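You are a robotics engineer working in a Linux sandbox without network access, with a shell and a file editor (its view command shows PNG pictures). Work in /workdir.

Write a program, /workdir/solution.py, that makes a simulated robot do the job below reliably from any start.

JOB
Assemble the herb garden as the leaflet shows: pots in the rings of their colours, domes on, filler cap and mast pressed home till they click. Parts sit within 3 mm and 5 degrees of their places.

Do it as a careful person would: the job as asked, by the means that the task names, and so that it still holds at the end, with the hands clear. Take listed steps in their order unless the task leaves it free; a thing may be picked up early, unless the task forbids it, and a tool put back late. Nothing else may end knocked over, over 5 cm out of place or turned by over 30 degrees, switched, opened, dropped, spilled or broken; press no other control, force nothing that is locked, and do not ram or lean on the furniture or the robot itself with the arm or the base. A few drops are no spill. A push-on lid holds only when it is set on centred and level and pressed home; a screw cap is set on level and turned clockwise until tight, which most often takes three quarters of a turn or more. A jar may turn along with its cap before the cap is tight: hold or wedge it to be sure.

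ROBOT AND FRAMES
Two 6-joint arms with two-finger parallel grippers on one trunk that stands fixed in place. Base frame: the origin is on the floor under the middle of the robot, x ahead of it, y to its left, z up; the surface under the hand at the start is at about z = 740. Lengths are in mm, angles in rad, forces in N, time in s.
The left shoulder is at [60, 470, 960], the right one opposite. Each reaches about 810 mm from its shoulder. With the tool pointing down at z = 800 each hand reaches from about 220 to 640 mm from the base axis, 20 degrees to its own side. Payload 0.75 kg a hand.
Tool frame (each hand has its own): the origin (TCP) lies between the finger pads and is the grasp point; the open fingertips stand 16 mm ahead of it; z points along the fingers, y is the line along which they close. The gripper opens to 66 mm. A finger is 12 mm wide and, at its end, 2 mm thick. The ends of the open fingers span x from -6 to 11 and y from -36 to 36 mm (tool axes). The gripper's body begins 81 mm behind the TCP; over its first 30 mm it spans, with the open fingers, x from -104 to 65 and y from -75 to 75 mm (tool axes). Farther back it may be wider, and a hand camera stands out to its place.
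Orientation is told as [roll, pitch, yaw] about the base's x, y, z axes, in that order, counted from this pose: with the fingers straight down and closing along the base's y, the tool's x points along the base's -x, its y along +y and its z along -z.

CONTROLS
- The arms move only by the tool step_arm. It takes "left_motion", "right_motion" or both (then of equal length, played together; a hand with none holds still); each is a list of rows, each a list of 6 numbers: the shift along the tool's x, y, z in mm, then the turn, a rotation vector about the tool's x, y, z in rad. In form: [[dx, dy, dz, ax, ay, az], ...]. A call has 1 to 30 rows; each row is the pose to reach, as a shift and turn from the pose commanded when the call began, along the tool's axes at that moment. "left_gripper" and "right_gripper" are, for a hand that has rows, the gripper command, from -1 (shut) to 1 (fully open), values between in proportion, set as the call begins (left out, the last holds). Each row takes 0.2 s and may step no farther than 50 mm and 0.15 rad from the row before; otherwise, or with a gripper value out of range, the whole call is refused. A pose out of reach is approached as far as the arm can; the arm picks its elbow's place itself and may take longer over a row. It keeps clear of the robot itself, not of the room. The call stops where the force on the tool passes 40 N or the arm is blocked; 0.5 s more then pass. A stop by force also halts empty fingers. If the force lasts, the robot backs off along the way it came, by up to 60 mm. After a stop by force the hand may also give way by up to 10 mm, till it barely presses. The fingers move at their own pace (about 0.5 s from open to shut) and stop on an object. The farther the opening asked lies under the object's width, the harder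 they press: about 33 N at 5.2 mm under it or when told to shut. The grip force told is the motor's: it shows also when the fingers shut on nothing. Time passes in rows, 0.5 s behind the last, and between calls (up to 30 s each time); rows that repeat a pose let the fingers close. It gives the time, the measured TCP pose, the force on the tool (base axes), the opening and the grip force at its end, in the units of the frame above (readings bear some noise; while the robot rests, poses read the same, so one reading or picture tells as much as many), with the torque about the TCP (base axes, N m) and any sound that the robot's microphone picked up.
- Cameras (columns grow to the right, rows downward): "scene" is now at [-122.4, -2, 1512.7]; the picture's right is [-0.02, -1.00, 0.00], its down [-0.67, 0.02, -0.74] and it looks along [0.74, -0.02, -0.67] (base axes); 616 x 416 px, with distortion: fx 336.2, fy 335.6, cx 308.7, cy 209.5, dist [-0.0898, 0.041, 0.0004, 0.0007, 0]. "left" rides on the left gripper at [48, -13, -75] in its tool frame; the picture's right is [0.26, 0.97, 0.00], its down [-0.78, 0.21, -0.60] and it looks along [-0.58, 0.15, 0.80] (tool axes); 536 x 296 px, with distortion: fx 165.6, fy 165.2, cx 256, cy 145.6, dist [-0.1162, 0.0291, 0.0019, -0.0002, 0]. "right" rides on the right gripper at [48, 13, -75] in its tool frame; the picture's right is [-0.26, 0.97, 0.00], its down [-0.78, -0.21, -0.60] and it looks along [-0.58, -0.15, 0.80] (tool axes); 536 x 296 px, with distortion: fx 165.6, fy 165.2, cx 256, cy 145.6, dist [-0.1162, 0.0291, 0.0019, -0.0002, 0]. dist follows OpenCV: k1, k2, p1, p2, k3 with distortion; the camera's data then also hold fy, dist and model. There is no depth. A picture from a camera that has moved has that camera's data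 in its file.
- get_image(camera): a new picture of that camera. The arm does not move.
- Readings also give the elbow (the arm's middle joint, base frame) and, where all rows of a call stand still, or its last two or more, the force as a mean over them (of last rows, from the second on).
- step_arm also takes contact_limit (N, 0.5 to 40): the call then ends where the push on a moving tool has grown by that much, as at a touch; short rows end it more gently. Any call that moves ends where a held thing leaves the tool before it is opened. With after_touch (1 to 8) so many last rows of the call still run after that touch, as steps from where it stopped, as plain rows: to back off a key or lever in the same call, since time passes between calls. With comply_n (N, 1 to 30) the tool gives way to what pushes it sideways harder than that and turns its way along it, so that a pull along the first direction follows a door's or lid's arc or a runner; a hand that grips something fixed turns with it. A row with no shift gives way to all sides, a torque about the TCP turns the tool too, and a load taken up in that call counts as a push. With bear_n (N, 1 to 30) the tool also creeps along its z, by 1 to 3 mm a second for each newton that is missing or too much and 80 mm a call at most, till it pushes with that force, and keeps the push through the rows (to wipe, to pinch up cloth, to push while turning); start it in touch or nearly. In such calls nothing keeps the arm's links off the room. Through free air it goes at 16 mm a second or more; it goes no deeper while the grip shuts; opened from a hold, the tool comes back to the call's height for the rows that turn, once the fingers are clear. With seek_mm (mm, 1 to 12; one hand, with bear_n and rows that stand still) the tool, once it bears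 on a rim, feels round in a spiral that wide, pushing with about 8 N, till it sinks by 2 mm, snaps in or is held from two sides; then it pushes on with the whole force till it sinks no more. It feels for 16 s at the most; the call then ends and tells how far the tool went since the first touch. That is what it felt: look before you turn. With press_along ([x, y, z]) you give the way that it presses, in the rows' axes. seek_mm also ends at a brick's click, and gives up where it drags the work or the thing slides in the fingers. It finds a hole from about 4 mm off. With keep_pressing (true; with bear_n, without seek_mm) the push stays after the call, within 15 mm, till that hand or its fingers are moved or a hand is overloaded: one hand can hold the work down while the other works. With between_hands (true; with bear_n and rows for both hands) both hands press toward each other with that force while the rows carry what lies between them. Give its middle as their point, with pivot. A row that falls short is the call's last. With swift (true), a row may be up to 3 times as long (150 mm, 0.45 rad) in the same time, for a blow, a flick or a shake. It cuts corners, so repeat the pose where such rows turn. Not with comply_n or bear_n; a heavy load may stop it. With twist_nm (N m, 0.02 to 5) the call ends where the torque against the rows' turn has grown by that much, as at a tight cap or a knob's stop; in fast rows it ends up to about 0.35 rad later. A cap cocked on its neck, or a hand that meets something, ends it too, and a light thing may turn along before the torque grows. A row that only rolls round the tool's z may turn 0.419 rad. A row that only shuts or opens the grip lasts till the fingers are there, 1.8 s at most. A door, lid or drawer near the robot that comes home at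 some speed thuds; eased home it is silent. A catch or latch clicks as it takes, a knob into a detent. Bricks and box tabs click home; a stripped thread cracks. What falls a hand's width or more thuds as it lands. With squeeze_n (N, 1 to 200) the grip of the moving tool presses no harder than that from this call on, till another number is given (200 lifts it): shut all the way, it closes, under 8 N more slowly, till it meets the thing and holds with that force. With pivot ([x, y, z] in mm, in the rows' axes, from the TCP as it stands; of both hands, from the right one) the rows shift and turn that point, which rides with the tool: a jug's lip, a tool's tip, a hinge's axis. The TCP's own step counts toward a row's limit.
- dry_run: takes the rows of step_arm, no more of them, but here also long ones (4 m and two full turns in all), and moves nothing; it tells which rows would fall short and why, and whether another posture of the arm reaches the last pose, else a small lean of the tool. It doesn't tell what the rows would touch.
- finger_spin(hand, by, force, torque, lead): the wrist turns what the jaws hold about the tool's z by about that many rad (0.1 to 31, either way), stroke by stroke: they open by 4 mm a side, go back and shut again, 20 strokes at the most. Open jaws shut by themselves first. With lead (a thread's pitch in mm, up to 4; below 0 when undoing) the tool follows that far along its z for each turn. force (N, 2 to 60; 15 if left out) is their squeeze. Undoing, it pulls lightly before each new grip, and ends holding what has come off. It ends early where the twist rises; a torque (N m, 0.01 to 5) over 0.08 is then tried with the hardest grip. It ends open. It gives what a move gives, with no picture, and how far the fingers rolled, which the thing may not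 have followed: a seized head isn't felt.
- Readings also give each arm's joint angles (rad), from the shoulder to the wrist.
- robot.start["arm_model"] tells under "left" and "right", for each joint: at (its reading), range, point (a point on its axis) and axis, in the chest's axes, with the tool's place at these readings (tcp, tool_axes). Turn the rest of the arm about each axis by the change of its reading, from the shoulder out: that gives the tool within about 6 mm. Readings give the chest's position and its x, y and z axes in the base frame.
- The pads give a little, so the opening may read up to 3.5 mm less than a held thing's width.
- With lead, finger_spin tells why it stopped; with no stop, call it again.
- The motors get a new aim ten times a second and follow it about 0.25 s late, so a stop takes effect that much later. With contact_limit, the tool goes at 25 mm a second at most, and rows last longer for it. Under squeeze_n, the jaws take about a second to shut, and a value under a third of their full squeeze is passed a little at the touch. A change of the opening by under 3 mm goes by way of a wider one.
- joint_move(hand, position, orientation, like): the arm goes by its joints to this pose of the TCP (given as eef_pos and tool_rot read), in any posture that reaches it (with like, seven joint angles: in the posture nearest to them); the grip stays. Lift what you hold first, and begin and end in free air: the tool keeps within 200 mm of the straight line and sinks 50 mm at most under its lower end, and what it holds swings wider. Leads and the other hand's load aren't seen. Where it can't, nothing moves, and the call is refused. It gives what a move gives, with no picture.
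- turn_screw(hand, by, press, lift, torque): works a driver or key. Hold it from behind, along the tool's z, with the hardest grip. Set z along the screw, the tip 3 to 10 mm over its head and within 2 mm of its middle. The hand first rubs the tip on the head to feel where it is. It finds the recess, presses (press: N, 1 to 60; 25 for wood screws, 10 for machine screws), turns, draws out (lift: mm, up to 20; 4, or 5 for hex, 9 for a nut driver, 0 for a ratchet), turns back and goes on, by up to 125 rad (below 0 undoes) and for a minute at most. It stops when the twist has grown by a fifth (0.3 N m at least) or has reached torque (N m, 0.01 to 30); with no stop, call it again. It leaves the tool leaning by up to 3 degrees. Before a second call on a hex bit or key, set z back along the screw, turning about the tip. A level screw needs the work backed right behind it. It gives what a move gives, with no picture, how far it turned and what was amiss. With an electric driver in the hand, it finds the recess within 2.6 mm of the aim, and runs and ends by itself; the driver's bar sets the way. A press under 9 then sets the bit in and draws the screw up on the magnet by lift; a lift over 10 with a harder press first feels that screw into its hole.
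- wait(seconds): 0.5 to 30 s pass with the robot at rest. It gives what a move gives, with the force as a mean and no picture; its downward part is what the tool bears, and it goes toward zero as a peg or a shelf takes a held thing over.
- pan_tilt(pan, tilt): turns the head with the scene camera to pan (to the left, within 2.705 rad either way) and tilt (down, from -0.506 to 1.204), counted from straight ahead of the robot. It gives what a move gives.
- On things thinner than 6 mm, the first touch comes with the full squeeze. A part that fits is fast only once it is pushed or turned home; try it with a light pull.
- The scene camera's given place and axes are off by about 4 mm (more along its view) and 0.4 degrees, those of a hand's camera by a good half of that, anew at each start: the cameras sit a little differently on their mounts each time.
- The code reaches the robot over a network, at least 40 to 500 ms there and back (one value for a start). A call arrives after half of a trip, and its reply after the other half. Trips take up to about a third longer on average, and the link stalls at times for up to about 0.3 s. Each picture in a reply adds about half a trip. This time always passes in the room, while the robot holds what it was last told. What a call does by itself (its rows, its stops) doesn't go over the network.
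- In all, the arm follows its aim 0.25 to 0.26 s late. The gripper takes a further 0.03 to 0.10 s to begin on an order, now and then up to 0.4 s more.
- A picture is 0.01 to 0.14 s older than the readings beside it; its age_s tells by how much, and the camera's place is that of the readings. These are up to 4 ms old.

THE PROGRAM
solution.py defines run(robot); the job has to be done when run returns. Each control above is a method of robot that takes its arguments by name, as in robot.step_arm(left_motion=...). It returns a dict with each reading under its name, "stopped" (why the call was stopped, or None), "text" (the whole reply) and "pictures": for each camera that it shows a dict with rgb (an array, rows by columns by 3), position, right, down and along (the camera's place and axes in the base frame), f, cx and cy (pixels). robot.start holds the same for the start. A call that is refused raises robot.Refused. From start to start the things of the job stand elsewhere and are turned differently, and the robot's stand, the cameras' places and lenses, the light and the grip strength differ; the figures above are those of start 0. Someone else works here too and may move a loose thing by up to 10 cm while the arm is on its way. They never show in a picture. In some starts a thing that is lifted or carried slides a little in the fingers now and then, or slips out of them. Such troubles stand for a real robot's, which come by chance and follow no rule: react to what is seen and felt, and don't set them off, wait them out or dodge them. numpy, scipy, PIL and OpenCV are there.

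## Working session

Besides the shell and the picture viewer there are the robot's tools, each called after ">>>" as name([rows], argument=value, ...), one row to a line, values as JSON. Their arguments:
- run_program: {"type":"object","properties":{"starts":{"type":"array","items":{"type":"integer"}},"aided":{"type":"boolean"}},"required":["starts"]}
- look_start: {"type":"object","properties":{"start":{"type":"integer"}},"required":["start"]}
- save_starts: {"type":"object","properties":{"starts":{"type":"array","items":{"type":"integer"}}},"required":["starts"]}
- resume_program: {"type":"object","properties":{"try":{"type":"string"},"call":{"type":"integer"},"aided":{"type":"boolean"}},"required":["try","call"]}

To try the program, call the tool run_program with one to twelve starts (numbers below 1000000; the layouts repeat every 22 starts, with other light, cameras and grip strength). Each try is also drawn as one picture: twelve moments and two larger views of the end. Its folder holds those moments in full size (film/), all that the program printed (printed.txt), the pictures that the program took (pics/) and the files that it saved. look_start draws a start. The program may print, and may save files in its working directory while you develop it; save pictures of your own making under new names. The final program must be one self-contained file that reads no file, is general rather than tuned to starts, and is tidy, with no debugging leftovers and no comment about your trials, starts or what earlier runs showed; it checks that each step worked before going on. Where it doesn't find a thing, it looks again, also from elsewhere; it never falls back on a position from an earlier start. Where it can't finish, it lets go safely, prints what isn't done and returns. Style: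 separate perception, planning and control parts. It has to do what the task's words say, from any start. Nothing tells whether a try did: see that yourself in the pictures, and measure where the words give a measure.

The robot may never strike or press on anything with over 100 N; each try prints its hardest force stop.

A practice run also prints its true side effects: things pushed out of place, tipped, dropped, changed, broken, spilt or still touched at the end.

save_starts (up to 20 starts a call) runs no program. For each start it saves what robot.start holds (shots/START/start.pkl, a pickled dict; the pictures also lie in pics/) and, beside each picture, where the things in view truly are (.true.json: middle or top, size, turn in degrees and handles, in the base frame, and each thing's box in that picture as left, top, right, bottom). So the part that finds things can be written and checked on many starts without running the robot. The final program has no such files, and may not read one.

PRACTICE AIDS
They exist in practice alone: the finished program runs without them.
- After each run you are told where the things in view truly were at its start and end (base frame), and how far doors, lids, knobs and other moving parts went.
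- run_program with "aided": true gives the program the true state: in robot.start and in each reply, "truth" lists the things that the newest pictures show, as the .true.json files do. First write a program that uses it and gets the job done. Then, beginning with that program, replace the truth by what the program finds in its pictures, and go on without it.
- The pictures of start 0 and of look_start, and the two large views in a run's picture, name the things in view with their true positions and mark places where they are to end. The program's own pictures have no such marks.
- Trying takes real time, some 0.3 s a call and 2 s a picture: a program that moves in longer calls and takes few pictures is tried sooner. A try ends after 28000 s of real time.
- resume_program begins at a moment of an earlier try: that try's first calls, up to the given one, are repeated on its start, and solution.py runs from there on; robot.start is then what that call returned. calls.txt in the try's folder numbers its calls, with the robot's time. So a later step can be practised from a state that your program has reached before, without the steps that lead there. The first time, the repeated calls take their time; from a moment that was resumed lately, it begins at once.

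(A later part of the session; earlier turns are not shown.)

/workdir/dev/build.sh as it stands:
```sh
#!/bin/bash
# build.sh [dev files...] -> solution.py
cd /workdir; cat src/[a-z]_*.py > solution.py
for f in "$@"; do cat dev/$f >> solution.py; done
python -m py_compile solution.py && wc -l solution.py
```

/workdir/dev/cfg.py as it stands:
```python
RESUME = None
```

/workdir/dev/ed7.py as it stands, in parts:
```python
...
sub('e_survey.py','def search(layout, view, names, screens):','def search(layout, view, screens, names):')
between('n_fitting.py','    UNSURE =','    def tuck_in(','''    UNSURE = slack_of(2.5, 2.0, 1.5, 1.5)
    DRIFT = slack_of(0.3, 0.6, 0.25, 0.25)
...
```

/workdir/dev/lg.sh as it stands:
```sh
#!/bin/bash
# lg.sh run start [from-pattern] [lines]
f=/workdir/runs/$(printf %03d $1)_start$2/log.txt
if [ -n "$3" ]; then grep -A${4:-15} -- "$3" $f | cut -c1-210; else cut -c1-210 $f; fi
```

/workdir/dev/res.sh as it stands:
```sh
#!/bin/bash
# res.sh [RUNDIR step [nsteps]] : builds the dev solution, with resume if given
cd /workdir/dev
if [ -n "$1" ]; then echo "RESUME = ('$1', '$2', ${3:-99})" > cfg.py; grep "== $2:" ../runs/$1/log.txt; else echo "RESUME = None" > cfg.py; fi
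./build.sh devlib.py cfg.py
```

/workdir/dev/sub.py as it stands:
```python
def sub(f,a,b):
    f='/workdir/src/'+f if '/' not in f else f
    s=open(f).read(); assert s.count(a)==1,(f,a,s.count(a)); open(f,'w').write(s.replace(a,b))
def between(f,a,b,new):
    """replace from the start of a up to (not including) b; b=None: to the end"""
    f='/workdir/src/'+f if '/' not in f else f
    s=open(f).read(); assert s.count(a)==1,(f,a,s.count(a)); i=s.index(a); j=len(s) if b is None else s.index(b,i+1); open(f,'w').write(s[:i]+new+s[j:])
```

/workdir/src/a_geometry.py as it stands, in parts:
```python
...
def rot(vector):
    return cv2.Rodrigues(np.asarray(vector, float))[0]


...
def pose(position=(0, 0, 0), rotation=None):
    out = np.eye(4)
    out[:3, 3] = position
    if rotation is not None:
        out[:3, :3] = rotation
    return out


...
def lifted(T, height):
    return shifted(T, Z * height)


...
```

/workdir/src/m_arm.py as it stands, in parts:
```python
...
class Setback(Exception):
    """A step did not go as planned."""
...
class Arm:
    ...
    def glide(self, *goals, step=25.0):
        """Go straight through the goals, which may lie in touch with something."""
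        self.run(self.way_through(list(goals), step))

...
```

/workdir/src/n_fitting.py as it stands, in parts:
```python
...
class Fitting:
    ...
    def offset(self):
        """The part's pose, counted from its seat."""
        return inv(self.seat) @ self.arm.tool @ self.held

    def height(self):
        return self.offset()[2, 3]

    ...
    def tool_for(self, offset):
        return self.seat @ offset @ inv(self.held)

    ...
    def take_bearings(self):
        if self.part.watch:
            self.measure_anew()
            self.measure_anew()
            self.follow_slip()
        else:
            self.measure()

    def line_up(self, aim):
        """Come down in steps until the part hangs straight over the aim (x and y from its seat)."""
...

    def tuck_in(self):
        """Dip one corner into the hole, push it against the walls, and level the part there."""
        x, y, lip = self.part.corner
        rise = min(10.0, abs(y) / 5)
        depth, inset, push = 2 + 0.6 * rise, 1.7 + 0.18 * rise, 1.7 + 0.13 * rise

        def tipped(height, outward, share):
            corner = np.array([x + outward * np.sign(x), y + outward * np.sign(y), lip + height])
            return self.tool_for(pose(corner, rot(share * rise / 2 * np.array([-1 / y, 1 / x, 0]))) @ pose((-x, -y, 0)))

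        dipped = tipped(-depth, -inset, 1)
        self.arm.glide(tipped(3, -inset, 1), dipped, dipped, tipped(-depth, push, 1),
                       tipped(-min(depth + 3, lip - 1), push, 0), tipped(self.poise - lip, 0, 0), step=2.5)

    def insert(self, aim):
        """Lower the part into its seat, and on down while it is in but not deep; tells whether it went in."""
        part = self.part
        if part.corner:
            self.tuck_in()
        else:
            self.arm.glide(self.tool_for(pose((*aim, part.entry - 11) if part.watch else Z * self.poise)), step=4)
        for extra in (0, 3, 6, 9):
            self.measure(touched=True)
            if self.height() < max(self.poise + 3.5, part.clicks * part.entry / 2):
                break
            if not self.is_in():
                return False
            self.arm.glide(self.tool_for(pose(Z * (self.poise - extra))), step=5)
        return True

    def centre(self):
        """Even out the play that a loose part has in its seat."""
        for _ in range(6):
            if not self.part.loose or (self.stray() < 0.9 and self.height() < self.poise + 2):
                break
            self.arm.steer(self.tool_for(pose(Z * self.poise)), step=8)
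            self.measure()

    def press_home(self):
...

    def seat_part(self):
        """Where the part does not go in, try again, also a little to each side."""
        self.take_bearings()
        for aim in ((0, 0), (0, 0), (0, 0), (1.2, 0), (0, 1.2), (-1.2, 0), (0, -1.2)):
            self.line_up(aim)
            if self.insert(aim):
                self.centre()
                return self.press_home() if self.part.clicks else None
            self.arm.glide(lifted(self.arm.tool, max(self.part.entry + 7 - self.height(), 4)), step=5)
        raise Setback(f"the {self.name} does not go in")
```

```bash
cd /workdir/dev; python - <<'E'
from sub import *
sub('n_fitting.py','def tuck_in(self):','def tuck_in(self, aim):')
sub('n_fitting.py','self.tuck_in()','self.tuck_in(aim)')
sub('n_fitting.py','''            corner = np.array([x + outward * np.sign(x), y + outward * np.sign(y), lip + height])
            return self.tool_for(pose(corner, rot(share * rise / 2 * np.array([-1 / y, 1 / x, 0]))) @ pose((-x, -y, 0)))
''','''            corner = np.r_[(x, y) + outward * np.sign((x, y)) + share * aim, lip + height]
            tilt = rot(share * rise / 2 * np.array([-1 / y, 1 / x, 0]))
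            return self.tool_for(pose(corner, tilt) @ pose((-x, -y, 0)))
''')
between('n_fitting.py','    def seat_part(self):',None,'''    def seat_part(self):
        """Where the part does not go in, aim against the last miss, and later also a little to each side."""
        self.take_bearings()
        miss = np.zeros(2)
        for probe in ((0, 0), (0, 0), (0, 0), (1.2, 0), (0, 1.2), (-1.2, 0), (0, -1.2)):
            aim = probe - np.clip(0.3 * miss, -1, 1)
            self.line_up(aim)
            if self.insert(aim):
                self.centre()
                return self.press_home() if self.part.clicks else None
            miss = self.offset()[:2, 3] - aim
            self.arm.glide(lifted(self.arm.tool, max(self.part.entry + 7 - self.height(), 4)), step=5)
        raise Setback(f"the {self.name} does not go in")
''')
E
./lg.sh 28 323 "== deck:" 40 | cut -c1-170;  ./lg.sh 28 323 "== lamp:" 70 | cut -c1-170
```

```text
== deck: call 119, t=194
v55 close_in deck [ 1.04 -1.05 -0.54 -0.01 -0.16 -0.06] lean 5 deck 0.94/305 | deck 0.96/271 | deck 0.97/253
v56 holds deck opening 11.2 tilt 0.6 slip [ 0.12 -0.15 -0.15] 0.2 deck 0.96/181
[130 step_arm] ['heard: thud', 'stopped in row 17 (left hand): the held thing left the tool; the commanded pose is now the measured one']
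deck, attempt 1: stopped in row 17 (left hand): the held thing left the tool; the commanded pose is now the measured one
SETBACK
== deck1: call 135, t=222
v57 search ['trough', 'holder', 'deck'] missing []
v58 search ['deck'] missing []
inspected deck [433.7 294.89 755.35] (434 295 740) tilt 0 TRUE [([433.0, 293.0, 755.0], 0)]
v63 close_in deck [-0.19 -1.7 2.89 -0.18 -0.16 -0.15] lean 5 deck 0.94/316 | deck 0.97/267 | deck 0.97/245 | deck 0.97/247 | deck 0.97/250
v64 holds deck opening 11.4 tilt 0.4 slip [ 0.79 -0.2 0.25] 0.3 deck 0.97/186
v65 holds deck opening 11.4 tilt 3.7 slip [-0.01 -0.01 1.37] 2.7 deck 0.90/178
v66 off [-2.96 2.88 51.47] rot [0.88 0.41 0.33] F [1.0, -0.3, -0.4] trough 0.87/240 | deck 0.88/224 TRUE [-1.72 2.47 50. ] tilt 1
v67 off [-2.86 2.46 49.89] rot [0.67 0.22 0.24] F [-0.7, 1.2, -0.2] trough 0.92/101 | deck 0.85/367 TRUE [-1.72 2.47 49. ] tilt 1
v68 holds deck opening 11.4 tilt 1.1 slip [-0.03 0.06 0.04] 0.0 deck 0.90/178
v69 off [-1.32 1.41 38.53] rot [ 2.36 -0.43 0.26] F [0.6, -1.4, 0.6] trough 0.87/95 | deck 0.92/407 TRUE [-0.7 1.49 35. ] tilt 4
v70 off [-1.01 -0.43 29.36] rot [ 1.44 -0.47 0.15] F [0.8, -2.5, -0.1] trough 0.93/104 | deck 0.93/413 TRUE [-1.67 -0.53 27. ] tilt 2
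v71 off [-1.8 0.96 28.95] rot [ 0.82 -0.23 0.28] F [1.6, -2.0, -0.8] trough 0.90/104 | deck 0.91/405 TRUE [-2.7 1.45 27. ] tilt 1
v72 off [ 0.29 1.77 33.43] rot [ 0.48 -0.28 0.17] F [1.4, -2.2, -0.5] trough 0.91/101 | deck 0.91/401 TRUE [-0.7 1.49 31. ] tilt 1
v73 off [-2.32 0.09 28.34] rot [ 0.76 -0.04 0.24] F [1.5, -2.1, -1.0] trough 0.93/105 | deck 0.89/395 TRUE [-3.69 0.43 26. ] tilt 1
v74 off [-0.76 1.15 34.8 ] rot [-0.02 -0.26 0.31] F [0.9, -1.8, 0.2] trough 0.84/91 | deck 0.90/389 TRUE [-1.7 1.47 33. ] tilt 1
v75 off [-1.25 1.04 33.31] rot [-0.04 -0.29 0.31] F [1.6, -2.9, -1.0] trough 0.92/103 | deck 0.90/389 TRUE [-2.7 1.45 32. ] tilt 1
v76 off [-0.4 0.91 35.51] rot [-0.07 -0.18 0.42] F [1.5, -2.4, -0.2] trough 0.77/85 | deck 0.87/390 TRUE [-1.7 1.47 34. ] tilt 0
v77 holds deck opening 11.4 tilt 1.4 slip [0.15 0.06 1.96] 2.8 deck 0.96/160
v78 off [1.06 0.91 2.27] rot [-0.53 -1.07 -0.02] F [3.2, -6.0, -0.3] trough 0.75/206 | deck 0.85/287 TRUE [-0.69 0.49 2. ] tilt 1
v79 seated [-0.33 0.6 -0.2 -0.03 -0.33 -0.18] trough 0.83/282 | deck 0.83/278
== cap: call 185, t=302
v83 close_in cap [-1.52 0.55 0.28 -0.23 0.44 -0.02] lean 5 cap 0.94/86 | cap 0.90/85 | cap 0.87/83
v84 holds cap opening 34.9 tilt 1.0 slip [ 0.32 -0.32 -0.37] 0.4 cap 0.92/62
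v85 off [-1.7 -0.88 33.64] rot [-1.65 0.88 0.1 ] F [-2.0, -4.2, -0.1] trough 0.96/254 | deck 0.89/121 | cap 0.83/55 TRUE [-1.16 -0.71 33.2 ] tilt 0
v86 off [ 0. 2.23 23.74] rot [-0.67 0.03 0.02] F [4.2, 2.7, -1.4] trough 0.90/221 | deck 0.94/122 | cap 0.85/57 TRUE [ 0.77 3.32 23.2 ] tilt 2
v87 off [ 2.06 0.19 13.47] rot [-0.43 0.26 -0.15] F [0.4, 1.4, 1.6] trough 0.93/229 | deck 0.96/138 | cap 0.88/59 TRUE [ 1.8 1.34 13.2 ] tilt 2
v88 off [ 2.07 0.5 14.29] rot [-0.61 0.14 0.15] F [1.2, 0.0, -3.3] trough 0.95/238 | deck 0.98/132 | cap 0.88/59 TRUE [ 1.8 1.34 14.2 ] tilt 2
v89 off [ 0.33 1.7 16.85] rot [-0.09 -0.29 0.07] F [4.2, 4.1, -0.9] trough 0.93/234 | deck 0.95/131 | cap 0.85/57 TRUE [ 0.79 2.32 16.2 ] tilt 3
v90 off [ 0.06 1.05 17.26] rot [-0.08 -0.13 -0.05] F [0.9, 1.5, -0.7] trough 0.95/243 | deck 0.94/123 | cap 0.88/59 TRUE [ 0.8 1.32 17.2 ] tilt 3
v91 off [-1.71 2.42 10.45] rot [-5.41 3.1 0.17] F [-0.5, -1.7, 12.8] trough 0.93/230 | deck 0.94/145 | cap 0.86/59 TRUE [-2.23 3.27 10.2 ] tilt 5
v92 off [-0.84 3.16 22.12] rot [-0.5 0.05 0.1 ] F [2.5, 3.4, -1.4] trough 0.93/278 | deck 0.89/102 | cap 0.88/61 TRUE [-0.23 3.3 22.2 ] tilt 1
v93 off [-0.44 2.13 15.94] rot [-0.16 0.56 0.12] F [-0.1, 0.9, 1.5] trough 0.92/265 | deck 0.95/114 | cap 0.86/59 TRUE [-0.23 3.3 15.2 ] tilt 1
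v94 off [ 0.49 3.04 16.23] rot [-0.34 -0.07 0.11] F [3.6, 3.9, -0.5] trough 0.91/262 | deck 0.95/106 | cap 0.90/61 TRUE [ 0.75 4.32 16.2 ] tilt 2
v95 off [ 0.23 1.65 17.83] rot [ 0.04 0.55 -0.04] F [3.2, 4.0, -1.5] trough 0.91/261 | deck 0.95/111 | cap 0.81/55 TRUE [-0.21 2.3 16.2 ] tilt 2
== lamp: call 491, t=768
v225 close_in lamp [-0.32 -6.72 0.62 -1.08 -0.03 -0.31] lean 56 lamp 0.90/164 | lamp 0.89/181 | lamp 0.86/143 | lamp 0.79/126 | lamp 0.77/120
v226 holds lamp opening 23.3 tilt 1.5 slip [ 0.5 -0.01 0.08] 1.3 lamp 0.82/101
v227 holds lamp opening 23.3 tilt 1.6 slip [ 0.01 0. -0.03] 0.1 lamp 0.82/99
put down [('lamp', '(480 414 756) tilt 90')] lean 36
v232 close_in lamp [-2.04 -4.22 2.72 -0.73 -0.06 -0.14] lean 46 lamp 0.88/226 | lamp 0.85/199 | lamp 0.81/152 | lamp 0.81/150 | lamp 0.75/131
v233 holds lamp opening 23.4 tilt 89.5 slip [1.23 0.21 0.49] 1.2 lamp 0.80/115
v234 holds lamp opening 23.4 tilt 4.2 slip [-0.68 -0.36 1.25] 1.4 lamp 0.91/135
v235 off [-1.04 1.41 50.17] rot [-1.16 -0.86 1.05] F [-0.1, 0.0, 0.5] trough 0.74/93 | mast 0.87/131 | lamp 0.95/170 TRUE [-0.54 1. 49. ] tilt 2
v236 off [-1.15 1.57 49.07] rot [-1.11 -1.06 1.04] F [-0.7, 1.8, -0.1] trough 0.76/163 | mast 0.87/124 | lamp 0.80/127 TRUE [-0.54 1. 48. ] tilt 1
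v237 holds lamp opening 23.4 tilt 1.5 slip [-0.03 0. 0.02] 0.1 lamp 0.91/135
v238 off [-1.4 6.22 45.18] rot [-0.7 -2.6 1.36] F [0.3, 0.2, 0.0] trough 0.73/154 | mast 0.93/130 | lamp 0.75/120 | lamp 0.75/120 TRUE [-0.63 5.99 43. ] tilt 3
v239 off [ 0.17 6.27 40.56] rot [-0.63 -2.54 0.78] F [1.5, -3.3, 1.2] trough 0.71/129 | mast 0.91/121 | lamp 0.77/129 | lamp 0.77/129 TRUE [ 0.37 6.01 38. ] tilt 3
v240 off [-1. 4.77 47.55] rot [-1.3 -2.43 0.73] F [1.2, -5.9, 0.0] trough 0.75/161 | mast 0.94/129 | lamp 0.79/128 | lamp 0.79/128 TRUE [-0.59 3.99 46. ] tilt 3
v241 off [-1.08 4.71 37.42] rot [-0.38 -1.87 0.72] F [0.7, -1.4, 1.1] trough 0.69/126 | mast 0.92/119 | lamp 0.77/128 | lamp 0.77/129 TRUE [-0.59 3.99 36. ] tilt 2
v242 off [ 0.17 4.36 34.4 ] rot [ 0.02 -1.28 0.58] F [1.6, -3.0, 0.2] trough 0.69/121 | mast 0.93/117 | lamp 0.78/130 | lamp 0.77/129 TRUE [ 1.41 4.03 33. ] tilt 1
v243 off [ 0.1 5.09 35.72] rot [-0.12 -1.34 0.62] F [3.9, -8.1, 0.6] trough 0.72/129 | mast 0.93/119 | lamp 0.78/130 | lamp 0.78/130 TRUE [ 0.39 5.01 34. ] tilt 2
v244 off [ 0.48 4.28 41.37] rot [-0.55 -1.11 0.27] F [2.7, -7.2, 1.4] trough 0.75/160 | mast 0.93/122 | lamp 0.77/126 | lamp 0.76/125 TRUE [ 0.41 4.01 40. ] tilt 1
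v245 off [-1.77 3.6 38.66] rot [-0.06 -1.03 0.62] F [2.6, -6.0, -0.2] trough 0.75/161 | mast 0.93/122 | lamp 0.78/128 | lamp 0.78/128 TRUE [-1.58 2.98 37. ] tilt 1
v246 off [-2.34 2.05 33.25] rot [ 0.17 -0.49 0.38] F [3.6, -7.3, 0.4] trough 0.70/133 | mast 0.88/114 | lamp 0.74/123 | lamp 0.76/123 TRUE [-1.56 1.98 32. ] tilt 1
v247 off [-1.6 2.71 35.18] rot [-0.23 -0.79 0.39] F [0.1, -0.2, 0.9] trough 0.74/159 | mast 0.86/117 | lamp 0.72/117 | lamp 0.72/116 TRUE [-0.58 2.99 34. ] tilt 1
lamp, attempt 1: the lamp does not line up with its seat
SETBACK
v248 holds lamp opening 23.4 tilt 1.2 slip [-0.04 -0.01 0.04] 0.2 lamp 0.91/134
== lamp1: call 562, t=890
v249 search ['trough', 'holder'] missing []
v250 holds lamp opening 23.4 tilt 0.9 slip [ 0.13 -0. -0.03] 0.0 lamp 0.92/135
v251 off [ 0.79 -2.24 45.42] rot [-0.34 0.3 0.24] F [0.7, -0.7, 0.3] trough 0.77/84 | mast 0.87/148 | lamp 0.95/177 TRUE [ 1.51 -1.97 45. ] tilt 1
v252 off [ 0.46 -2.49 44.09] rot [-0.06 0.19 0.38] F [-1.0, 0.9, -0.9] trough 0.80/79 | mast 0.82/98 | lamp 0.70/110 | lamp 0.71/113 TRUE [ 0.51 -1.99 43. ] tilt 1
v253 holds lamp opening 23.4 tilt 0.7 slip [-0.04 -0.04 0.04] 0.0 lamp 0.92/136
v254 off [-0.65 0.74 45.85] rot [-0.12 -0.82 0.14] F [3.2, -8.1, 0.2] trough 0.85/85 | mast 0.84/110 | lamp 0.69/107 | lamp 0.69/107 TRUE [-0.54 1. 45. ] tilt 1
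v255 off [-1.91 0.3 35.05] rot [ 0.18 -0.51 -0.09] F [0.3, -1.5, 0.5] trough 0.86/85 | mast 0.84/97 | lamp 0.65/111 | lamp 0.64/111 TRUE [-1.54 0.98 34. ] tilt 1
v256 off [-0.3 1.68 32.4 ] rot [ 0.42 -0.43 0.33] F [0.3, 1.0, 0.3] trough 0.85/85 | mast 0.84/101 | lamp 0.66/114 | lamp 0.66/115 TRUE [ 0.44 2.01 31. ] tilt 1
v257 off [-1.52 2.15 34.67] rot [-0.07 -0.59 0.37] F [3.2, -6.6, -0.7] trough 0.80/79 | mast 0.86/101 | lamp 0.64/110 | lamp 0.60/101 TRUE [-1.56 1.98 34. ] tilt 1
v258 off [-0.8 1.51 35.64] rot [-0.14 -0.43 0.15] F [0.6, -0.6, 1.6] trough 0.86/87 | mast 0.84/97 | lamp 0.65/111 | lamp 0.66/112 TRUE [-0.56 2. 35. ] tilt 1
v259 off [-1.97 1.08 32.71] rot [ 0.17 -0.28 0.41] F [1.0, -1.0, -0.2] trough 0.82/83 | mast 0.81/92 | lamp 0.56/95 | lamp 0.57/96 TRUE [-1.54 0.98 32. ] tilt 1
v260 off [-0.61 1.09 34.92] rot [ 0.05 -0.46 0.45] F [1.4, -2.3, 1.2] trough 0.80/80 | mast 0.83/96 | lamp 0.59/100 | lamp 0.59/100 TRUE [-0.54 1. 34. ] tilt 1
v261 off [-0.85 0.68 32.7 ] rot [ 0.12 -0.23 0.29] F [-0.6, -0.2, 0.6] trough 0.82/94 | mast 0.79/133 | lamp 0.91/175 TRUE [-0.54 1. 32. ] tilt 1
v262 holds lamp opening 23.4 tilt 1.3 slip [0.01 0.03 0.06] 0.1 lamp 0.92/135
v263 off [-0.03 0.22 22.26] rot [-0.17 -0.52 0.17] F [0.5, -1.7, 0.6] trough 0.77/74 | mast 0.71/113 | lamp 0.89/170 TRUE [ 0.48 0.01 21. ] tilt 1
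v264 holds lamp opening 23.4 tilt 1.2 slip [-0.06 0.04 0.06] 0.1 lamp 0.92/135
v265 off [-0.13 0.33 4.98] rot [-0.57 -0.3 0.64] F [-0.9, 0.1, 2.6] trough 0.86/68 | mast 0.74/95 | lamp 0.94/162 TRUE [0.46 1.01 4. ] tilt 1
v266 off [ 1.85 -0.58 46.63] rot [-0.3 -0.54 0.03] F [0.5, -1.7, 1.5] trough 0.81/95 | mast 0.79/126 | lamp 0.92/168 TRUE [ 1.48 0.03 46. ] tilt 1
v267 off [ 0.75 -0.86 34.52] rot [-0.05 -0.09 -0.12] F [0.0, -2.6, 0.8] trough 0.82/86 | mast 0.75/124 | lamp 0.89/173 TRUE [ 0.49 -0.99 34. ] tilt 1
v268 off [ 1.45 0.48 33.45] rot [-0.03 -0.11 0.07] F [-0.5, 0.5, -0.8] trough 0.84/85 | mast 0.75/113 | lamp 0.90/177 TRUE [ 1.46 1.03 33. ] tilt 1
v269 off [ 2.33 1.38 39.61] rot [-0.25 -0.5 0.1 ] F [3.1, -5.6, 0.0] trough 0.82/88 | mast 0.72/98 | lamp 0.93/178 TRUE [ 2.46 1.05 38. ] tilt 1
v270 off [-1.32 -0.82 29.33] rot [ 0.7 0.19 -0.02] F [3.4, -9.4, 0.3] trough 0.83/83 | mast 0.85/145 | lamp 0.89/168 TRUE [-0.51 -1. 29. ] tilt 2
v271 off [-2.94 -0.52 35.98] rot [ 0.2 -0.11 -0.17] F [3.2, -6.2, -0.1] trough 0.81/90 | mast 0.79/134 | lamp 0.91/176 TRUE [-2.52 -0.04 35. ] tilt 1
v272 off [-0.46 0.6 34.51] rot [-0.19 -0.33 -0.09] F [1.3, -0.3, 1.8] trough 0.80/85 | mast 0.80/126 | lamp 0.92/179 TRUE [-0.52 -0. 34. ] tilt 1
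v273 off [-0.53 0.23 32.71] rot [ 0.1 -0.24 -0.05] F [1.8, -1.5, 1.1] trough 0.83/86 | mast 0.79/90 | lamp 0.64/110 | lamp 0.66/115 TRUE [-0.52 -0. 32. ] tilt 1
v274 holds lamp opening 23.4 tilt 0.9 slip [ 0.06 -0.02 -0.09] 0.1 lamp 0.90/134
v275 off [-0.08 0.45 20.64] rot [ 0.11 -0.58 0.25] F [1.3, -0.5, 0.9] trough 0.84/87 | mast 0.74/85 | lamp 0.62/103 | lamp 0.68/112 TRUE [ 0.46 1.01 20. ] tilt 1
v276 holds lamp opening 23.4 tilt 0.5 slip [-0.01 0.01 -0.03] 0.0 lamp 0.92/134
v277 off [-0.17 4.11 4.53] rot [-0.14 0.35 0.88] F [-2.8, 1.6, 2.3] trough 0.84/87 | mast 0.60/51 | lamp 0.68/119 | lamp 0.68/119 TRUE [0.46 1.01 3. ] tilt 1
v278 off [ 0.15 -2.01 40.76] rot [ 0.02 -0.42 -0.02] F [3.3, -7.6, 0.4] trough 0.84/86 | mast 0.85/105 | lamp 0.69/111 | lamp 0.67/108 TRUE [-0.49 -2. 39. ] tilt 1
v279 off [-1.25 -0.15 32.82] rot [ 0.01 -0.13 0.52] F [0.5, -1.3, 1.5] trough 0.85/87 | mast 0.83/98 | lamp 0.58/95 | lamp 0.58/95 TRUE [-1.52 -0.02 32. ] tilt 1
v280 off [ 0.69 0.55 36.26] rot [-0.23 -0.31 -0.03] F [0.5, -4.6, 1.8] trough 0.84/87 | mast 0.82/102 | lamp 0.63/106 | lamp 0.64/106 TRUE [ 0.46 1.01 35. ] tilt 1
v281 off [-0.14 0.67 34.95] rot [-0.33 -0.12 0.01] F [0.9, -1.7, -0.5] trough 0.75/85 | mast 0.85/151 | lamp 0.92/181 TRUE [-0.54 1. 34. ] tilt 1
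v282 holds lamp opening 23.4 tilt 1.1 slip [-0.02 0.01 0.08] 0.1 lamp 0.93/136
v283 off [-0.42 -0.15 19.35] rot [ 0.08 -0.27 0.17] F [0.5, -2.0, 1.8] trough 0.76/69 | mast 0.78/137 | lamp 0.90/169 TRUE [ 0.48 0.01 18. ] tilt 1
v284 holds lamp opening 23.4 tilt 1.0 slip [-0.03 -0.01 0.03] 0.0 lamp 0.84/127
v285 off [-0.97 -0.34 0.28] rot [0.29 0.27 0.02] F [-0.9, -2.3, 0.4] trough 0.86/62 | mast 0.91/124 | lamp 0.91/146 TRUE [-0.52 -0. 0. ] tilt 1
v286 seated [-0.37 0.33 -0.09 1.11 -0.31 -0.41] trough 0.68/47 | mast 0.92/118 | lamp 0.96/220
The herb garden is assembled.
{'float': 'TRUE [-1.21 1.3 0. ] tilt 0', 'deck': 'TRUE [-0.7 1.49 0. ] tilt 0', 'cap': 'TRUE [-1.2 1.29 0.2 ] tilt 0', 'green pot': 'TRUE [ 0.05 0.89 -0.5 ] tilt 0', 'yel
real 2092 s
```

```bash
cd /workdir/dev; cat /tmp/u8_0.txt | tail -n +12; pkill -f u8.py; sleep 1; pkill -f u8.py; ./res.sh
```

```text
28 313 11 missing []  float TILT 99 62s
27 311 0 missing []  10s
27 311 11 missing []  64s
27 309 0 missing []  holder 6/4 mast 6/4 10s
2361 solution.py
```

>>> run_program(starts=[319,325,326,327,328,329,330,331,332,333,334,335], aided=true)

```text
start 319: the program ran to its end; ended at 900 s after 460 calls; force stops 0; side effects: none; picture: runs/031_start319/film.png
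truly, at the start (base frame, mm): herb trough middle [586.0, -11.0, 776.0], turned -76.0 degrees; float gauge middle [382.0, -119.0, 781.0], turned -85.0 degrees; pot deck middle [429.0, 320.0, 755.0], turned -101.0 degrees; basil pot middle [373.0, -304.0, 777.0], turned -114.0 degrees; seedling dome middle [445.0, -407.0, 761.0], turned -79.0 degrees; thyme pot middle [552.0, -246.0, 777.0], turned -93.0 degrees; seedling dome middle [724.0, -363.0, 761.0], turned -69.0 degrees; sage pot middle [460.0, -334.0, 777.0], turned -89.0 degrees; seedling dome middle [649.0, -469.0, 761.0], turned -64.0 degrees; grow lamp middle [646.0, 287.0, 755.0], turned -84.0 degrees; filler cap middle [569.0, -392.0, 748.0], turned -110.0 degrees; lamp mast middle [651.0, -236.0, 863.0], turned -101.0 degrees; mast holder middle [651.0, -236.0, 760.0], turned -101.0 degrees
truly, at the end (base frame, mm): herb trough middle [380.0, 4.0, 776.0], turned -89.0 degrees; float gauge middle [393.0, -100.0, 791.0], turned -87.0 degrees; pot deck middle [363.0, 5.0, 817.0], turned -89.0 degrees; basil pot middle [376.0, 98.0, 799.0], turned -11.0 degrees; seedling dome middle [376.0, 97.0, 834.0], turned -65.0 degrees; thyme pot middle [377.0, 31.0, 799.0], turned -59.0 degrees; seedling dome middle [377.0, 31.0, 834.0], turned -22.0 degrees; sage pot middle [378.0, -35.0, 799.0], turned -42.0 degrees; seedling dome middle [377.0, -35.0, 834.0], turned -7.0 degrees; grow lamp middle [410.0, 5.0, 976.0], turned -90.0 degrees; filler cap middle [336.0, -99.0, 817.0], turned -65.0 degrees; lamp mast middle [450.0, 5.0, 877.0], turned 0.0 degrees
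purple dome, attempt 1: the purple dome is not where it was
The herb garden is assembled.

start 325: the program ran to its end; ended at 957 s after 540 calls; force stops 0; side effects: none; picture: runs/031_start325/film.png
truly, at the start (base frame, mm): herb trough middle [506.0, 5.0, 776.0], turned -90.0 degrees; float gauge middle [362.0, -212.0, 781.0], turned -89.0 degrees; pot deck middle [466.0, 296.0, 755.0], turned -93.0 degrees; basil pot middle [380.0, -336.0, 777.0], turned -99.0 degrees; seedling dome middle [475.0, -432.0, 761.0], turned -85.0 degrees; thyme pot middle [540.0, -218.0, 777.0], turned -86.0 degrees; seedling dome middle [642.0, -322.0, 761.0], turned -100.0 degrees; sage pot middle [482.0, -321.0, 777.0], turned -103.0 degrees; seedling dome middle [558.0, -443.0, 761.0], turned -101.0 degrees; grow lamp middle [671.0, 282.0, 755.0], turned -100.0 degrees; filler cap middle [432.0, -247.0, 748.0], turned -120.0 degrees; lamp mast middle [626.0, -200.0, 863.0], turned -97.0 degrees; mast holder middle [626.0, -200.0, 760.0], turned -97.0 degrees
truly, at the end (base frame, mm): herb trough middle [379.0, -10.0, 776.0], turned -101.0 degrees; float gauge middle [369.0, -114.0, 791.0], turned -70.0 degrees; pot deck middle [361.0, -5.0, 817.0], turned -101.0 degrees; basil pot middle [393.0, 82.0, 799.0], turned 11.0 degrees; seedling dome middle [380.0, 18.0, 834.0], turned -12.0 degrees; thyme pot middle [381.0, 18.0, 799.0], turned -68.0 degrees; seedling dome middle [368.0, -47.0, 834.0], turned -57.0 degrees; sage pot middle [368.0, -47.0, 799.0], turned -69.0 degrees; seedling dome middle [393.0, 82.0, 834.0], turned -71.0 degrees; grow lamp middle [408.0, -16.0, 976.0], turned -102.0 degrees; filler cap middle [313.0, -102.0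, 817.0], turned -100.0 degrees; lamp mast middle [447.0, -23.0, 877.0], turned -12.0 degrees
green dome, attempt 1: the right arm cannot reach there
green dome, attempt 2: the right arm cannot reach there
green dome, attempt 3: the right arm cannot reach there
The herb garden is assembled.

start 326: the program ran to its end; ended at 792 s after 436 calls; force stops 0; side effects: none; picture: runs/031_start326/film.png
truly, at the start (base frame, mm): herb trough middle [544.0, -37.0, 776.0], turned -86.0 degrees; float gauge middle [513.0, -242.0, 781.0], turned -88.0 degrees; pot deck middle [484.0, 295.0, 755.0], turned -107.0 degrees; basil pot middle [369.0, -289.0, 777.0], turned -84.0 degrees; seedling dome middle [446.0, -460.0, 761.0], turned -56.0 degrees; thyme pot middle [600.0, -227.0, 777.0], turned -94.0 degrees; seedling dome middle [644.0, -350.0, 761.0], turned -77.0 degrees; sage pot middle [451.0, -325.0, 777.0], turned -84.0 degrees; seedling dome middle [526.0, -428.0, 761.0], turned -90.0 degrees; grow lamp middle [686.0, 322.0, 755.0], turned -98.0 degrees; filler cap middle [524.0, -297.0, 748.0], turned -87.0 degrees; lamp mast middle [693.0, -228.0, 863.0], turned -89.0 degrees
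truly, at the end (base frame, mm): herb trough middle [387.0, -3.0, 776.0], turned -89.0 degrees; float gauge middle [400.0, -107.0, 791.0], turned -87.0 degrees; pot deck middle [370.0, -3.0, 817.0], turned -89.0 degrees; basil pot middle [383.0, 91.0, 799.0], turned 12.0 degrees; seedling dome middle [383.0, 90.0, 834.0], turned 34.0 degrees; thyme pot middle [384.0, 24.0, 799.0], turned -78.0 degrees; seedling dome middle [383.0, 24.0, 834.0], turned -32.0 degrees; sage pot middle [385.0, -42.0, 799.0], turned -38.0 degrees; seedling dome middle [385.0, -41.0, 834.0], turned -29.0 degrees; grow lamp middle [417.0, -3.0, 976.0], turned -90.0 degrees; filler cap middle [343.0, -107.0, 817.0], turned -57.0 degrees; lamp mast middle [457.0, -3.0, 877.0], turned 0.0 degrees
The herb garden is assembled.

start 327: the program ran to its end; ended at 799 s after 417 calls; force stops 0; side effects: none; picture: runs/031_start327/film.png
truly, at the start (base frame, mm): herb trough middle [549.0, -37.0, 776.0], turned -103.0 degrees; float gauge middle [466.0, -257.0, 781.0], turned -104.0 degrees; pot deck middle [394.0, 291.0, 755.0], turned -87.0 degrees; basil pot middle [463.0, -412.0, 777.0], turned -89.0 degrees; seedling dome middle [539.0, -440.0, 761.0], turned -93.0 degrees; thyme pot middle [556.0, -241.0, 777.0], turned -88.0 degrees; seedling dome middle [675.0, -331.0, 761.0], turned -87.0 degrees; sage pot middle [382.0, -276.0, 777.0], turned -105.0 degrees; seedling dome middle [611.0, -453.0, 761.0], turned -66.0 degrees; grow lamp middle [556.0, 322.0, 755.0], turned -94.0 degrees; filler cap middle [560.0, -312.0, 748.0], turned -84.0 degrees; lamp mast middle [652.0, -254.0, 863.0], turned -90.0 degrees; mast holder middle [652.0, -254.0,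 760.0], turned -90.0 degrees
truly, at the end (base frame, mm): herb trough middle [374.0, -28.0, 776.0], turned -114.0 degrees; float gauge middle [341.0, -128.0, 791.0], turned -113.0 degrees; pot deck middle [357.0, -20.0, 817.0], turned -114.0 degrees; basil pot middle [406.0, 58.0, 799.0], turned 11.0 degrees; seedling dome middle [380.0, -1.0, 834.0], turned -42.0 degrees; thyme pot middle [380.0, -1.0, 799.0], turned -61.0 degrees; seedling dome middle [353.0, -62.0, 834.0], turned -85.0 degrees; sage pot middle [354.0, -61.0, 799.0], turned -83.0 degrees; seedling dome middle [406.0, 59.0, 834.0], turned -15.0 degrees; grow lamp middle [401.0, -41.0, 976.0], turned -113.0 degrees; filler cap middle [289.0, -104.0, 817.0], turned -93.0 degrees; lamp mast middle [437.0, -56.0, 877.0], turned -23.0 degrees
deck, attempt 1: the deck is not where it was
The herb garden is assembled.

start 328: the program ran to its end; ended at 693 s after 398 calls; force stops 0; side effects: none; picture: runs/031_start328/film.png
truly, at the start (base frame, mm): herb trough middle [575.0, -39.0, 776.0], turned -93.0 degrees; float gauge middle [418.0, -190.0, 781.0], turned -90.0 degrees; pot deck middle [430.0, 308.0, 755.0], turned -85.0 degrees; basil pot middle [360.0, -323.0, 777.0], turned -96.0 degrees; seedling dome middle [421.0, -466.0, 761.0], turned -98.0 degrees; thyme pot middle [546.0, -273.0, 777.0], turned -95.0 degrees; seedling dome middle [627.0, -356.0, 761.0], turned -81.0 degrees; sage pot middle [451.0, -304.0, 777.0], turned -67.0 degrees; seedling dome middle [661.0, -462.0, 761.0], turned -95.0 degrees; grow lamp middle [604.0, 264.0, 755.0], turned -82.0 degrees; filler cap middle [493.0, -391.0, 748.0], turned -77.0 degrees; lamp mast middle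 [641.0, -241.0, 863.0], turned -102.0 degrees; mast holder middle [641.0, -241.0, 760.0], turned -102.0 degrees
truly, at the end (base frame, mm): herb trough middle [380.0, -17.0, 776.0], turned -102.0 degrees; float gauge middle [369.0, -121.0, 791.0], turned -117.0 degrees; pot deck middle [363.0, -12.0, 817.0], turned -102.0 degrees; basil pot middle [397.0, 75.0, 799.0], turned 10.0 degrees; seedling dome middle [383.0, 10.0, 834.0], turned -66.0 degrees; thyme pot middle [383.0, 10.0, 799.0], turned -76.0 degrees; seedling dome middle [370.0, -55.0, 834.0], turned -48.0 degrees; sage pot middle [369.0, -54.0, 799.0], turned -48.0 degrees; seedling dome middle [397.0, 74.0, 834.0], turned -33.0 degrees; grow lamp middle [409.0, -23.0, 976.0], turned -102.0 degrees; filler cap middle [314.0, -108.0, 817.0], turned -30.0 degrees; lamp mast middle [448.0, -32.0, 877.0], turned -12.0 degrees
The herb garden is assembled.

start 329: the program ran to its end; ended at 508 s after 178 calls; force stops 0; side effects: none; picture: runs/031_start329/film.png
truly, at the start (base frame, mm): herb trough middle [499.0, -17.0, 776.0], turned -76.0 degrees; float gauge middle [325.0, -158.0, 781.0], turned -91.0 degrees; pot deck middle [478.0, 298.0, 755.0], turned -100.0 degrees; basil pot middle [378.0, -398.0, 777.0], turned -96.0 degrees; seedling dome middle [463.0, -465.0, 761.0], turned -62.0 degrees; thyme pot middle [553.0, -227.0, 777.0], turned -91.0 degrees; seedling dome middle [701.0, -354.0, 761.0], turned -64.0 degrees; sage pot middle [378.0, -323.0, 777.0], turned -84.0 degrees; seedling dome middle [655.0, -461.0, 761.0], turned -107.0 degrees; grow lamp middle [658.0, 328.0, 755.0], turned -102.0 degrees; filler cap middle [538.0, -308.0, 748.0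], turned -112.0 degrees; lamp mast middle [643.0, -267.0, 863.0], turned -91.0 degrees; mast holder middle [643.0, -267.0, 760.0], turned -91.0 degrees
truly, at the end (base frame, mm): herb trough middle [382.0, 4.0, 776.0], turned -89.0 degrees; float gauge middle [395.0, -100.0, 791.0], turned -105.0 degrees; pot deck middle [362.0, 3.0, 817.0], turned -89.0 degrees; basil pot middle [292.0, -380.0, 766.0], turned -101.0 degrees; seedling dome middle [463.0, -465.0, 761.0], turned -62.0 degrees; thyme pot middle [553.0, -227.0, 777.0], turned -91.0 degrees; seedling dome middle [701.0, -354.0, 761.0], turned -64.0 degrees; sage pot middle [378.0, -323.0, 777.0], turned -84.0 degrees; seedling dome middle [655.0, -461.0, 761.0], turned -107.0 degrees; grow lamp middle [658.0, 328.0, 755.0], turned -102.0 degrees; filler cap middle [336.0, -101.0, 817.0], turned -79.0 degrees; lamp mast middle [643.0, -267.0, 863.0], turned -91.0 degrees
deck, attempt 1: the deck is not where it was
green pot, attempt 1: stopped in row 6 (right hand): the held thing left the tool; the commanded pose is now the measured one
green pot, attempt 2: no clear way for the right arm
green pot, attempt 3: no clear way for the right arm
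green pot, attempt 4: no clear way for the right arm
green pot, attempt 5: no clear way for the right arm
green pot, attempt 6: no clear way for the right arm
Not done: green pot, yellow pot, purple pot, green dome, yellow dome, purple dome, mast, lamp

start 330: the program ran to its end; ended at 883 s after 412 calls; force stops 0; side effects: none; picture: runs/031_start330/film.png
truly, at the start (base frame, mm): herb trough middle [563.0, -26.0, 776.0], turned -98.0 degrees; float gauge middle [408.0, -164.0, 781.0], turned -105.0 degrees; pot deck middle [441.0, 296.0, 755.0], turned -93.0 degrees; basil pot middle [372.0, -375.0, 777.0], turned -56.0 degrees; seedling dome middle [463.0, -443.0, 761.0], turned -100.0 degrees; thyme pot middle [526.0, -246.0, 777.0], turned -81.0 degrees; seedling dome middle [644.0, -340.0, 761.0], turned -78.0 degrees; sage pot middle [384.0, -263.0, 777.0], turned -54.0 degrees; seedling dome middle [626.0, -438.0, 761.0], turned -52.0 degrees; grow lamp middle [619.0, 284.0, 755.0], turned -72.0 degrees; filler cap middle [466.0, -332.0, 748.0], turned -66.0 degrees; lamp mast middle [626.0, -256.0, 863.0], turned -82.0 degrees; mast holder middle [626.0, -256.0, 760.0], turned -82.0 degrees
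truly, at the end (base frame, mm): herb trough middle [383.0, -16.0, 776.0], turned -102.0 degrees; float gauge middle [371.0, -120.0, 791.0], turned -117.0 degrees; pot deck middle [366.0, -12.0, 817.0], turned -102.0 degrees; basil pot middle [399.0, 75.0, 799.0], turned -83.0 degrees; seedling dome middle [385.0, 11.0, 834.0], turned -38.0 degrees; thyme pot middle [385.0, 11.0, 799.0], turned -69.0 degrees; seedling dome middle [372.0, -54.0, 834.0], turned -76.0 degrees; sage pot middle [371.0, -54.0, 799.0], turned -38.0 degrees; seedling dome middle [399.0, 75.0, 834.0], turned 16.0 degrees; grow lamp middle [412.0, -22.0, 976.0], turned -103.0 degrees; filler cap middle [316.0, -107.0, 817.0], turned -22.0 degrees; lamp mast middle [450.0, -31.0, 877.0], turned -13.0 degrees; mast holder middle [626.0, -256.0, 760.0], turned -82.0 degrees
The herb garden is assembled.

start 331: the program ran to its end; ended at 738 s after 426 calls; force stops 0; side effects: none; picture: runs/031_start331/film.png
truly, at the start (base frame, mm): herb trough middle [578.0, -9.0, 776.0], turned -82.0 degrees; float gauge middle [429.0, -175.0, 781.0], turned -70.0 degrees; pot deck middle [418.0, 308.0, 755.0], turned -95.0 degrees; basil pot middle [369.0, -361.0, 777.0], turned -88.0 degrees; seedling dome middle [455.0, -408.0, 761.0], turned -126.0 degrees; thyme pot middle [561.0, -229.0, 777.0], turned -110.0 degrees; seedling dome middle [692.0, -324.0, 761.0], turned -63.0 degrees; sage pot middle [477.0, -305.0, 777.0], turned -96.0 degrees; seedling dome middle [548.0, -461.0, 761.0], turned -74.0 degrees; grow lamp middle [574.0, 283.0, 755.0], turned -84.0 degrees; filler cap middle [608.0, -333.0, 748.0], turned -74.0 degrees; lamp mast middle [672.0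, -215.0, 863.0], turned -88.0 degrees; mast holder middle [672.0, -215.0, 760.0], turned -88.0 degrees
truly, at the end (base frame, mm): herb trough middle [378.0, 0.0, 776.0], turned -90.0 degrees; float gauge middle [389.0, -103.0, 791.0], turned -129.0 degrees; pot deck middle [360.0, 1.0, 817.0], turned -90.0 degrees; basil pot middle [374.0, 94.0, 799.0], turned -124.0 degrees; seedling dome middle [373.0, 29.0, 834.0], turned -81.0 degrees; thyme pot middle [373.0, 28.0, 799.0], turned -81.0 degrees; seedling dome middle [374.0, 94.0, 834.0], turned -18.0 degrees; sage pot middle [374.0, -38.0, 799.0], turned -56.0 degrees; seedling dome middle [374.0, -37.0, 834.0], turned -15.0 degrees; grow lamp middle [408.0, 1.0, 976.0], turned -91.0 degrees; filler cap middle [332.0, -103.0, 817.0], turned -29.0 degrees; lamp mast middle [447.0, 0.0, 877.0], turned -1.0 degrees
The herb garden is assembled.

start 332: the program ran to its end; ended at 717 s after 377 calls; force stops 0; side effects: none; picture: runs/031_start332/film.png
truly, at the start (base frame, mm): herb trough middle [554.0, -40.0, 776.0], turned -98.0 degrees; float gauge middle [399.0, -166.0, 781.0], turned -75.0 degrees; pot deck middle [471.0, 287.0, 755.0], turned -86.0 degrees; basil pot middle [349.0, -330.0, 777.0], turned -96.0 degrees; seedling dome middle [539.0, -436.0, 761.0], turned -66.0 degrees; thyme pot middle [550.0, -269.0, 777.0], turned -87.0 degrees; seedling dome middle [641.0, -344.0, 761.0], turned -107.0 degrees; sage pot middle [468.0, -301.0, 777.0], turned -97.0 degrees; seedling dome middle [624.0, -476.0, 761.0], turned -109.0 degrees; grow lamp middle [696.0, 271.0, 755.0], turned -59.0 degrees; filler cap middle [424.0, -383.0, 748.0], turned -55.0 degrees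; lamp mast middle [635.0, -245.0, 863.0], turned -90.0 degrees; mast holder middle [635.0, -245.0, 760.0], turned -90.0 degrees
truly, at the end (base frame, mm): herb trough middle [380.0, -10.0, 776.0], turned -101.0 degrees; float gauge middle [370.0, -114.0, 791.0], turned -56.0 degrees; pot deck middle [362.0, -6.0, 817.0], turned -101.0 degrees; basil pot middle [394.0, 82.0, 799.0], turned 11.0 degrees; seedling dome middle [393.0, 81.0, 834.0], turned 27.0 degrees; thyme pot middle [381.0, 17.0, 799.0], turned -55.0 degrees; seedling dome middle [381.0, 17.0, 834.0], turned -60.0 degrees; sage pot middle [368.0, -47.0, 799.0], turned -64.0 degrees; seedling dome middle [368.0, -48.0, 834.0], turned -61.0 degrees; grow lamp middle [409.0, -16.0, 976.0], turned -101.0 degrees; filler cap middle [314.0, -102.0, 817.0], turned -22.0 degrees; lamp mast middle [448.0, -24.0, 877.0], turned -11.0 degrees
lamp, attempt 1: the mast is not where it was
The herb garden is assembled.

start 333: the program ran to its end; ended at 708 s after 315 calls; force stops 0; side effects: none; picture: runs/031_start333/film.png
truly, at the start (base frame, mm): herb trough middle [566.0, -15.0, 776.0], turned -78.0 degrees; float gauge middle [366.0, -146.0, 781.0], turned -120.0 degrees; pot deck middle [396.0, 311.0, 755.0], turned -101.0 degrees; basil pot middle [358.0, -292.0, 777.0], turned -51.0 degrees; seedling dome middle [462.0, -457.0, 761.0], turned -56.0 degrees; thyme pot middle [540.0, -260.0, 777.0], turned -75.0 degrees; seedling dome middle [677.0, -347.0, 761.0], turned -92.0 degrees; sage pot middle [451.0, -299.0, 777.0], turned -87.0 degrees; seedling dome middle [621.0, -469.0, 761.0], turned -109.0 degrees; grow lamp middle [629.0, 341.0, 755.0], turned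 -100.0 degrees; filler cap middle [598.0, -364.0, 748.0], turned -92.0 degrees; lamp mast middle [647.0, -253.0, 863.0], turned -104.0 degrees; mast holder middle [647.0, -253.0, 760.0], turned -104.0 degrees
truly, at the end (base frame, mm): herb trough middle [379.0, -1.0, 776.0], turned -89.0 degrees; float gauge middle [392.0, -104.0, 791.0], turned 165.0 degrees; pot deck middle [362.0, -1.0, 817.0], turned -89.0 degrees; basil pot middle [374.0, 91.0, 799.0], turned 41.0 degrees; seedling dome middle [462.0, -457.0, 761.0], turned -56.0 degrees; thyme pot middle [375.0, 26.0, 799.0], turned -44.0 degrees; seedling dome middle [677.0, -347.0, 761.0], turned -92.0 degrees; sage pot middle [376.0, -40.0, 799.0], turned -43.0 degrees; seedling dome middle [542.0, -141.0, 761.0], turned -75.0 degrees; grow lamp middle [629.0, 341.0, 755.0], turned -100.0 degrees; filler cap middle [335.0, -105.0, 817.0], turned -46.0 degrees; lamp mast middle [647.0, -253.0, 863.0], turned -104.0 degrees
purple pot, attempt 1: the purple pot is not where it was
green dome, attempt 1: the right arm cannot reach there
green dome, attempt 2: the right arm cannot reach there
green dome, attempt 3: the right arm cannot reach there
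green dome, attempt 4: the right arm cannot reach there
green dome, attempt 5: the right arm cannot reach there
green dome, attempt 6: the right arm cannot reach there
Not done: green dome, yellow dome, purple dome, mast, lamp

start 334: the program ran to its end; ended at 997 s after 537 calls; force stops 0; side effects: hg mast is still touched; picture: runs/031_start334/film.png
truly, at the start (base frame, mm): herb trough middle [579.0, -43.0, 776.0], turned -94.0 degrees; float gauge middle [502.0, -224.0, 781.0], turned -84.0 degrees; pot deck middle [455.0, 285.0, 755.0], turned -65.0 degrees; basil pot middle [361.0, -415.0, 777.0], turned -59.0 degrees; seedling dome middle [453.0, -475.0, 761.0], turned -100.0 degrees; thyme pot middle [560.0, -296.0, 777.0], turned -91.0 degrees; seedling dome middle [647.0, -357.0, 761.0], turned -73.0 degrees; sage pot middle [389.0, -241.0, 777.0], turned -109.0 degrees; seedling dome middle [531.0, -421.0, 761.0], turned -90.0 degrees; grow lamp middle [665.0, 276.0, 755.0], turned -104.0 degrees; filler cap middle [572.0, -358.0, 748.0], turned -92.0 degrees; lamp mast middle [639.0, -246.0, 863.0], turned -91.0 degrees; mast holder middle [639.0, -246.0, 760.0], turned -91.0 degrees
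truly, at the end (base frame, mm): herb trough middle [378.0, -24.0, 776.0], turned -107.0 degrees; float gauge middle [358.0, -126.0, 791.0], turned -81.0 degrees; pot deck middle [361.0, -18.0, 817.0], turned -107.0 degrees; basil pot middle [402.0, 67.0, 799.0], turned 62.0 degrees; seedling dome middle [382.0, 3.0, 834.0], turned -46.0 degrees; thyme pot middle [382.0, 3.0, 799.0], turned -25.0 degrees; seedling dome middle [362.0, -60.0, 834.0], turned -23.0 degrees; sage pot middle [363.0, -60.0, 799.0], turned -83.0 degrees; seedling dome middle [401.0, 66.0, 834.0], turned -3.0 degrees; grow lamp middle [665.0, 276.0, 755.0], turned -104.0 degrees; filler cap middle [304.0, -109.0, 817.0], turned -110.0 degrees; lamp mast middle [436.0, -51.0, 1092.0], turned -15.0 degrees; leaflet middle [789.0, -94.0, 873.0], turned -90.0 degrees
mast, attempt 1: the mast does not click
mast, attempt 2: no clear way for the right arm
mast, attempt 3: no clear way for the right arm
mast, attempt 4: no clear way for the right arm
mast, attempt 5: stopped in row 4 (right hand): the arm was blocked (hand on something outside); the commanded pose is now the measured one
mast, attempt 6: no clear way for the right arm
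Not done: mast, lamp, a catch is open

start 335: the program ran to its end; ended at 750 s after 395 calls; force stops 0; side effects: none; picture: runs/031_start335/film.png
truly, at the start (base frame, mm): herb trough middle [530.0, -39.0, 776.0], turned -80.0 degrees; float gauge middle [360.0, -109.0, 781.0], turned -99.0 degrees; pot deck middle [492.0, 305.0, 755.0], turned -99.0 degrees; basil pot middle [348.0, -302.0, 777.0], turned -55.0 degrees; seedling dome middle [474.0, -476.0, 761.0], turned -77.0 degrees; thyme pot middle [544.0, -243.0, 777.0], turned -75.0 degrees; seedling dome middle [611.0, -352.0, 761.0], turned -78.0 degrees; sage pot middle [339.0, -210.0, 777.0], turned -106.0 degrees; seedling dome middle [640.0, -457.0, 761.0], turned -75.0 degrees; grow lamp middle [711.0, 262.0, 755.0], turned -111.0 degrees; filler cap middle [454.0, -379.0, 748.0], turned -55.0 degrees; lamp mast middle [648.0, -251.0, 863.0], turned -95.0 degrees
truly, at the end (base frame, mm): herb trough middle [370.0, -1.0, 776.0], turned -90.0 degrees; float gauge middle [383.0, -105.0, 791.0], turned -112.0 degrees; pot deck middle [353.0, -1.0, 817.0], turned -90.0 degrees; basil pot middle [366.0, 92.0, 799.0], turned -102.0 degrees; seedling dome middle [366.0, 91.0, 834.0], turned 14.0 degrees; thyme pot middle [367.0, 26.0, 799.0], turned -40.0 degrees; seedling dome middle [366.0, 26.0, 834.0], turned -33.0 degrees; sage pot middle [367.0, -40.0, 799.0], turned -92.0 degrees; seedling dome middle [367.0, -40.0, 834.0], turned -15.0 degrees; grow lamp middle [400.0, -1.0, 976.0], turned -89.0 degrees; filler cap middle [325.0, -105.0, 817.0], turned -10.0 degrees; lamp mast middle [440.0, -1.0, 877.0], turned 1.0 degrees
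The herb garden is assembled.
```

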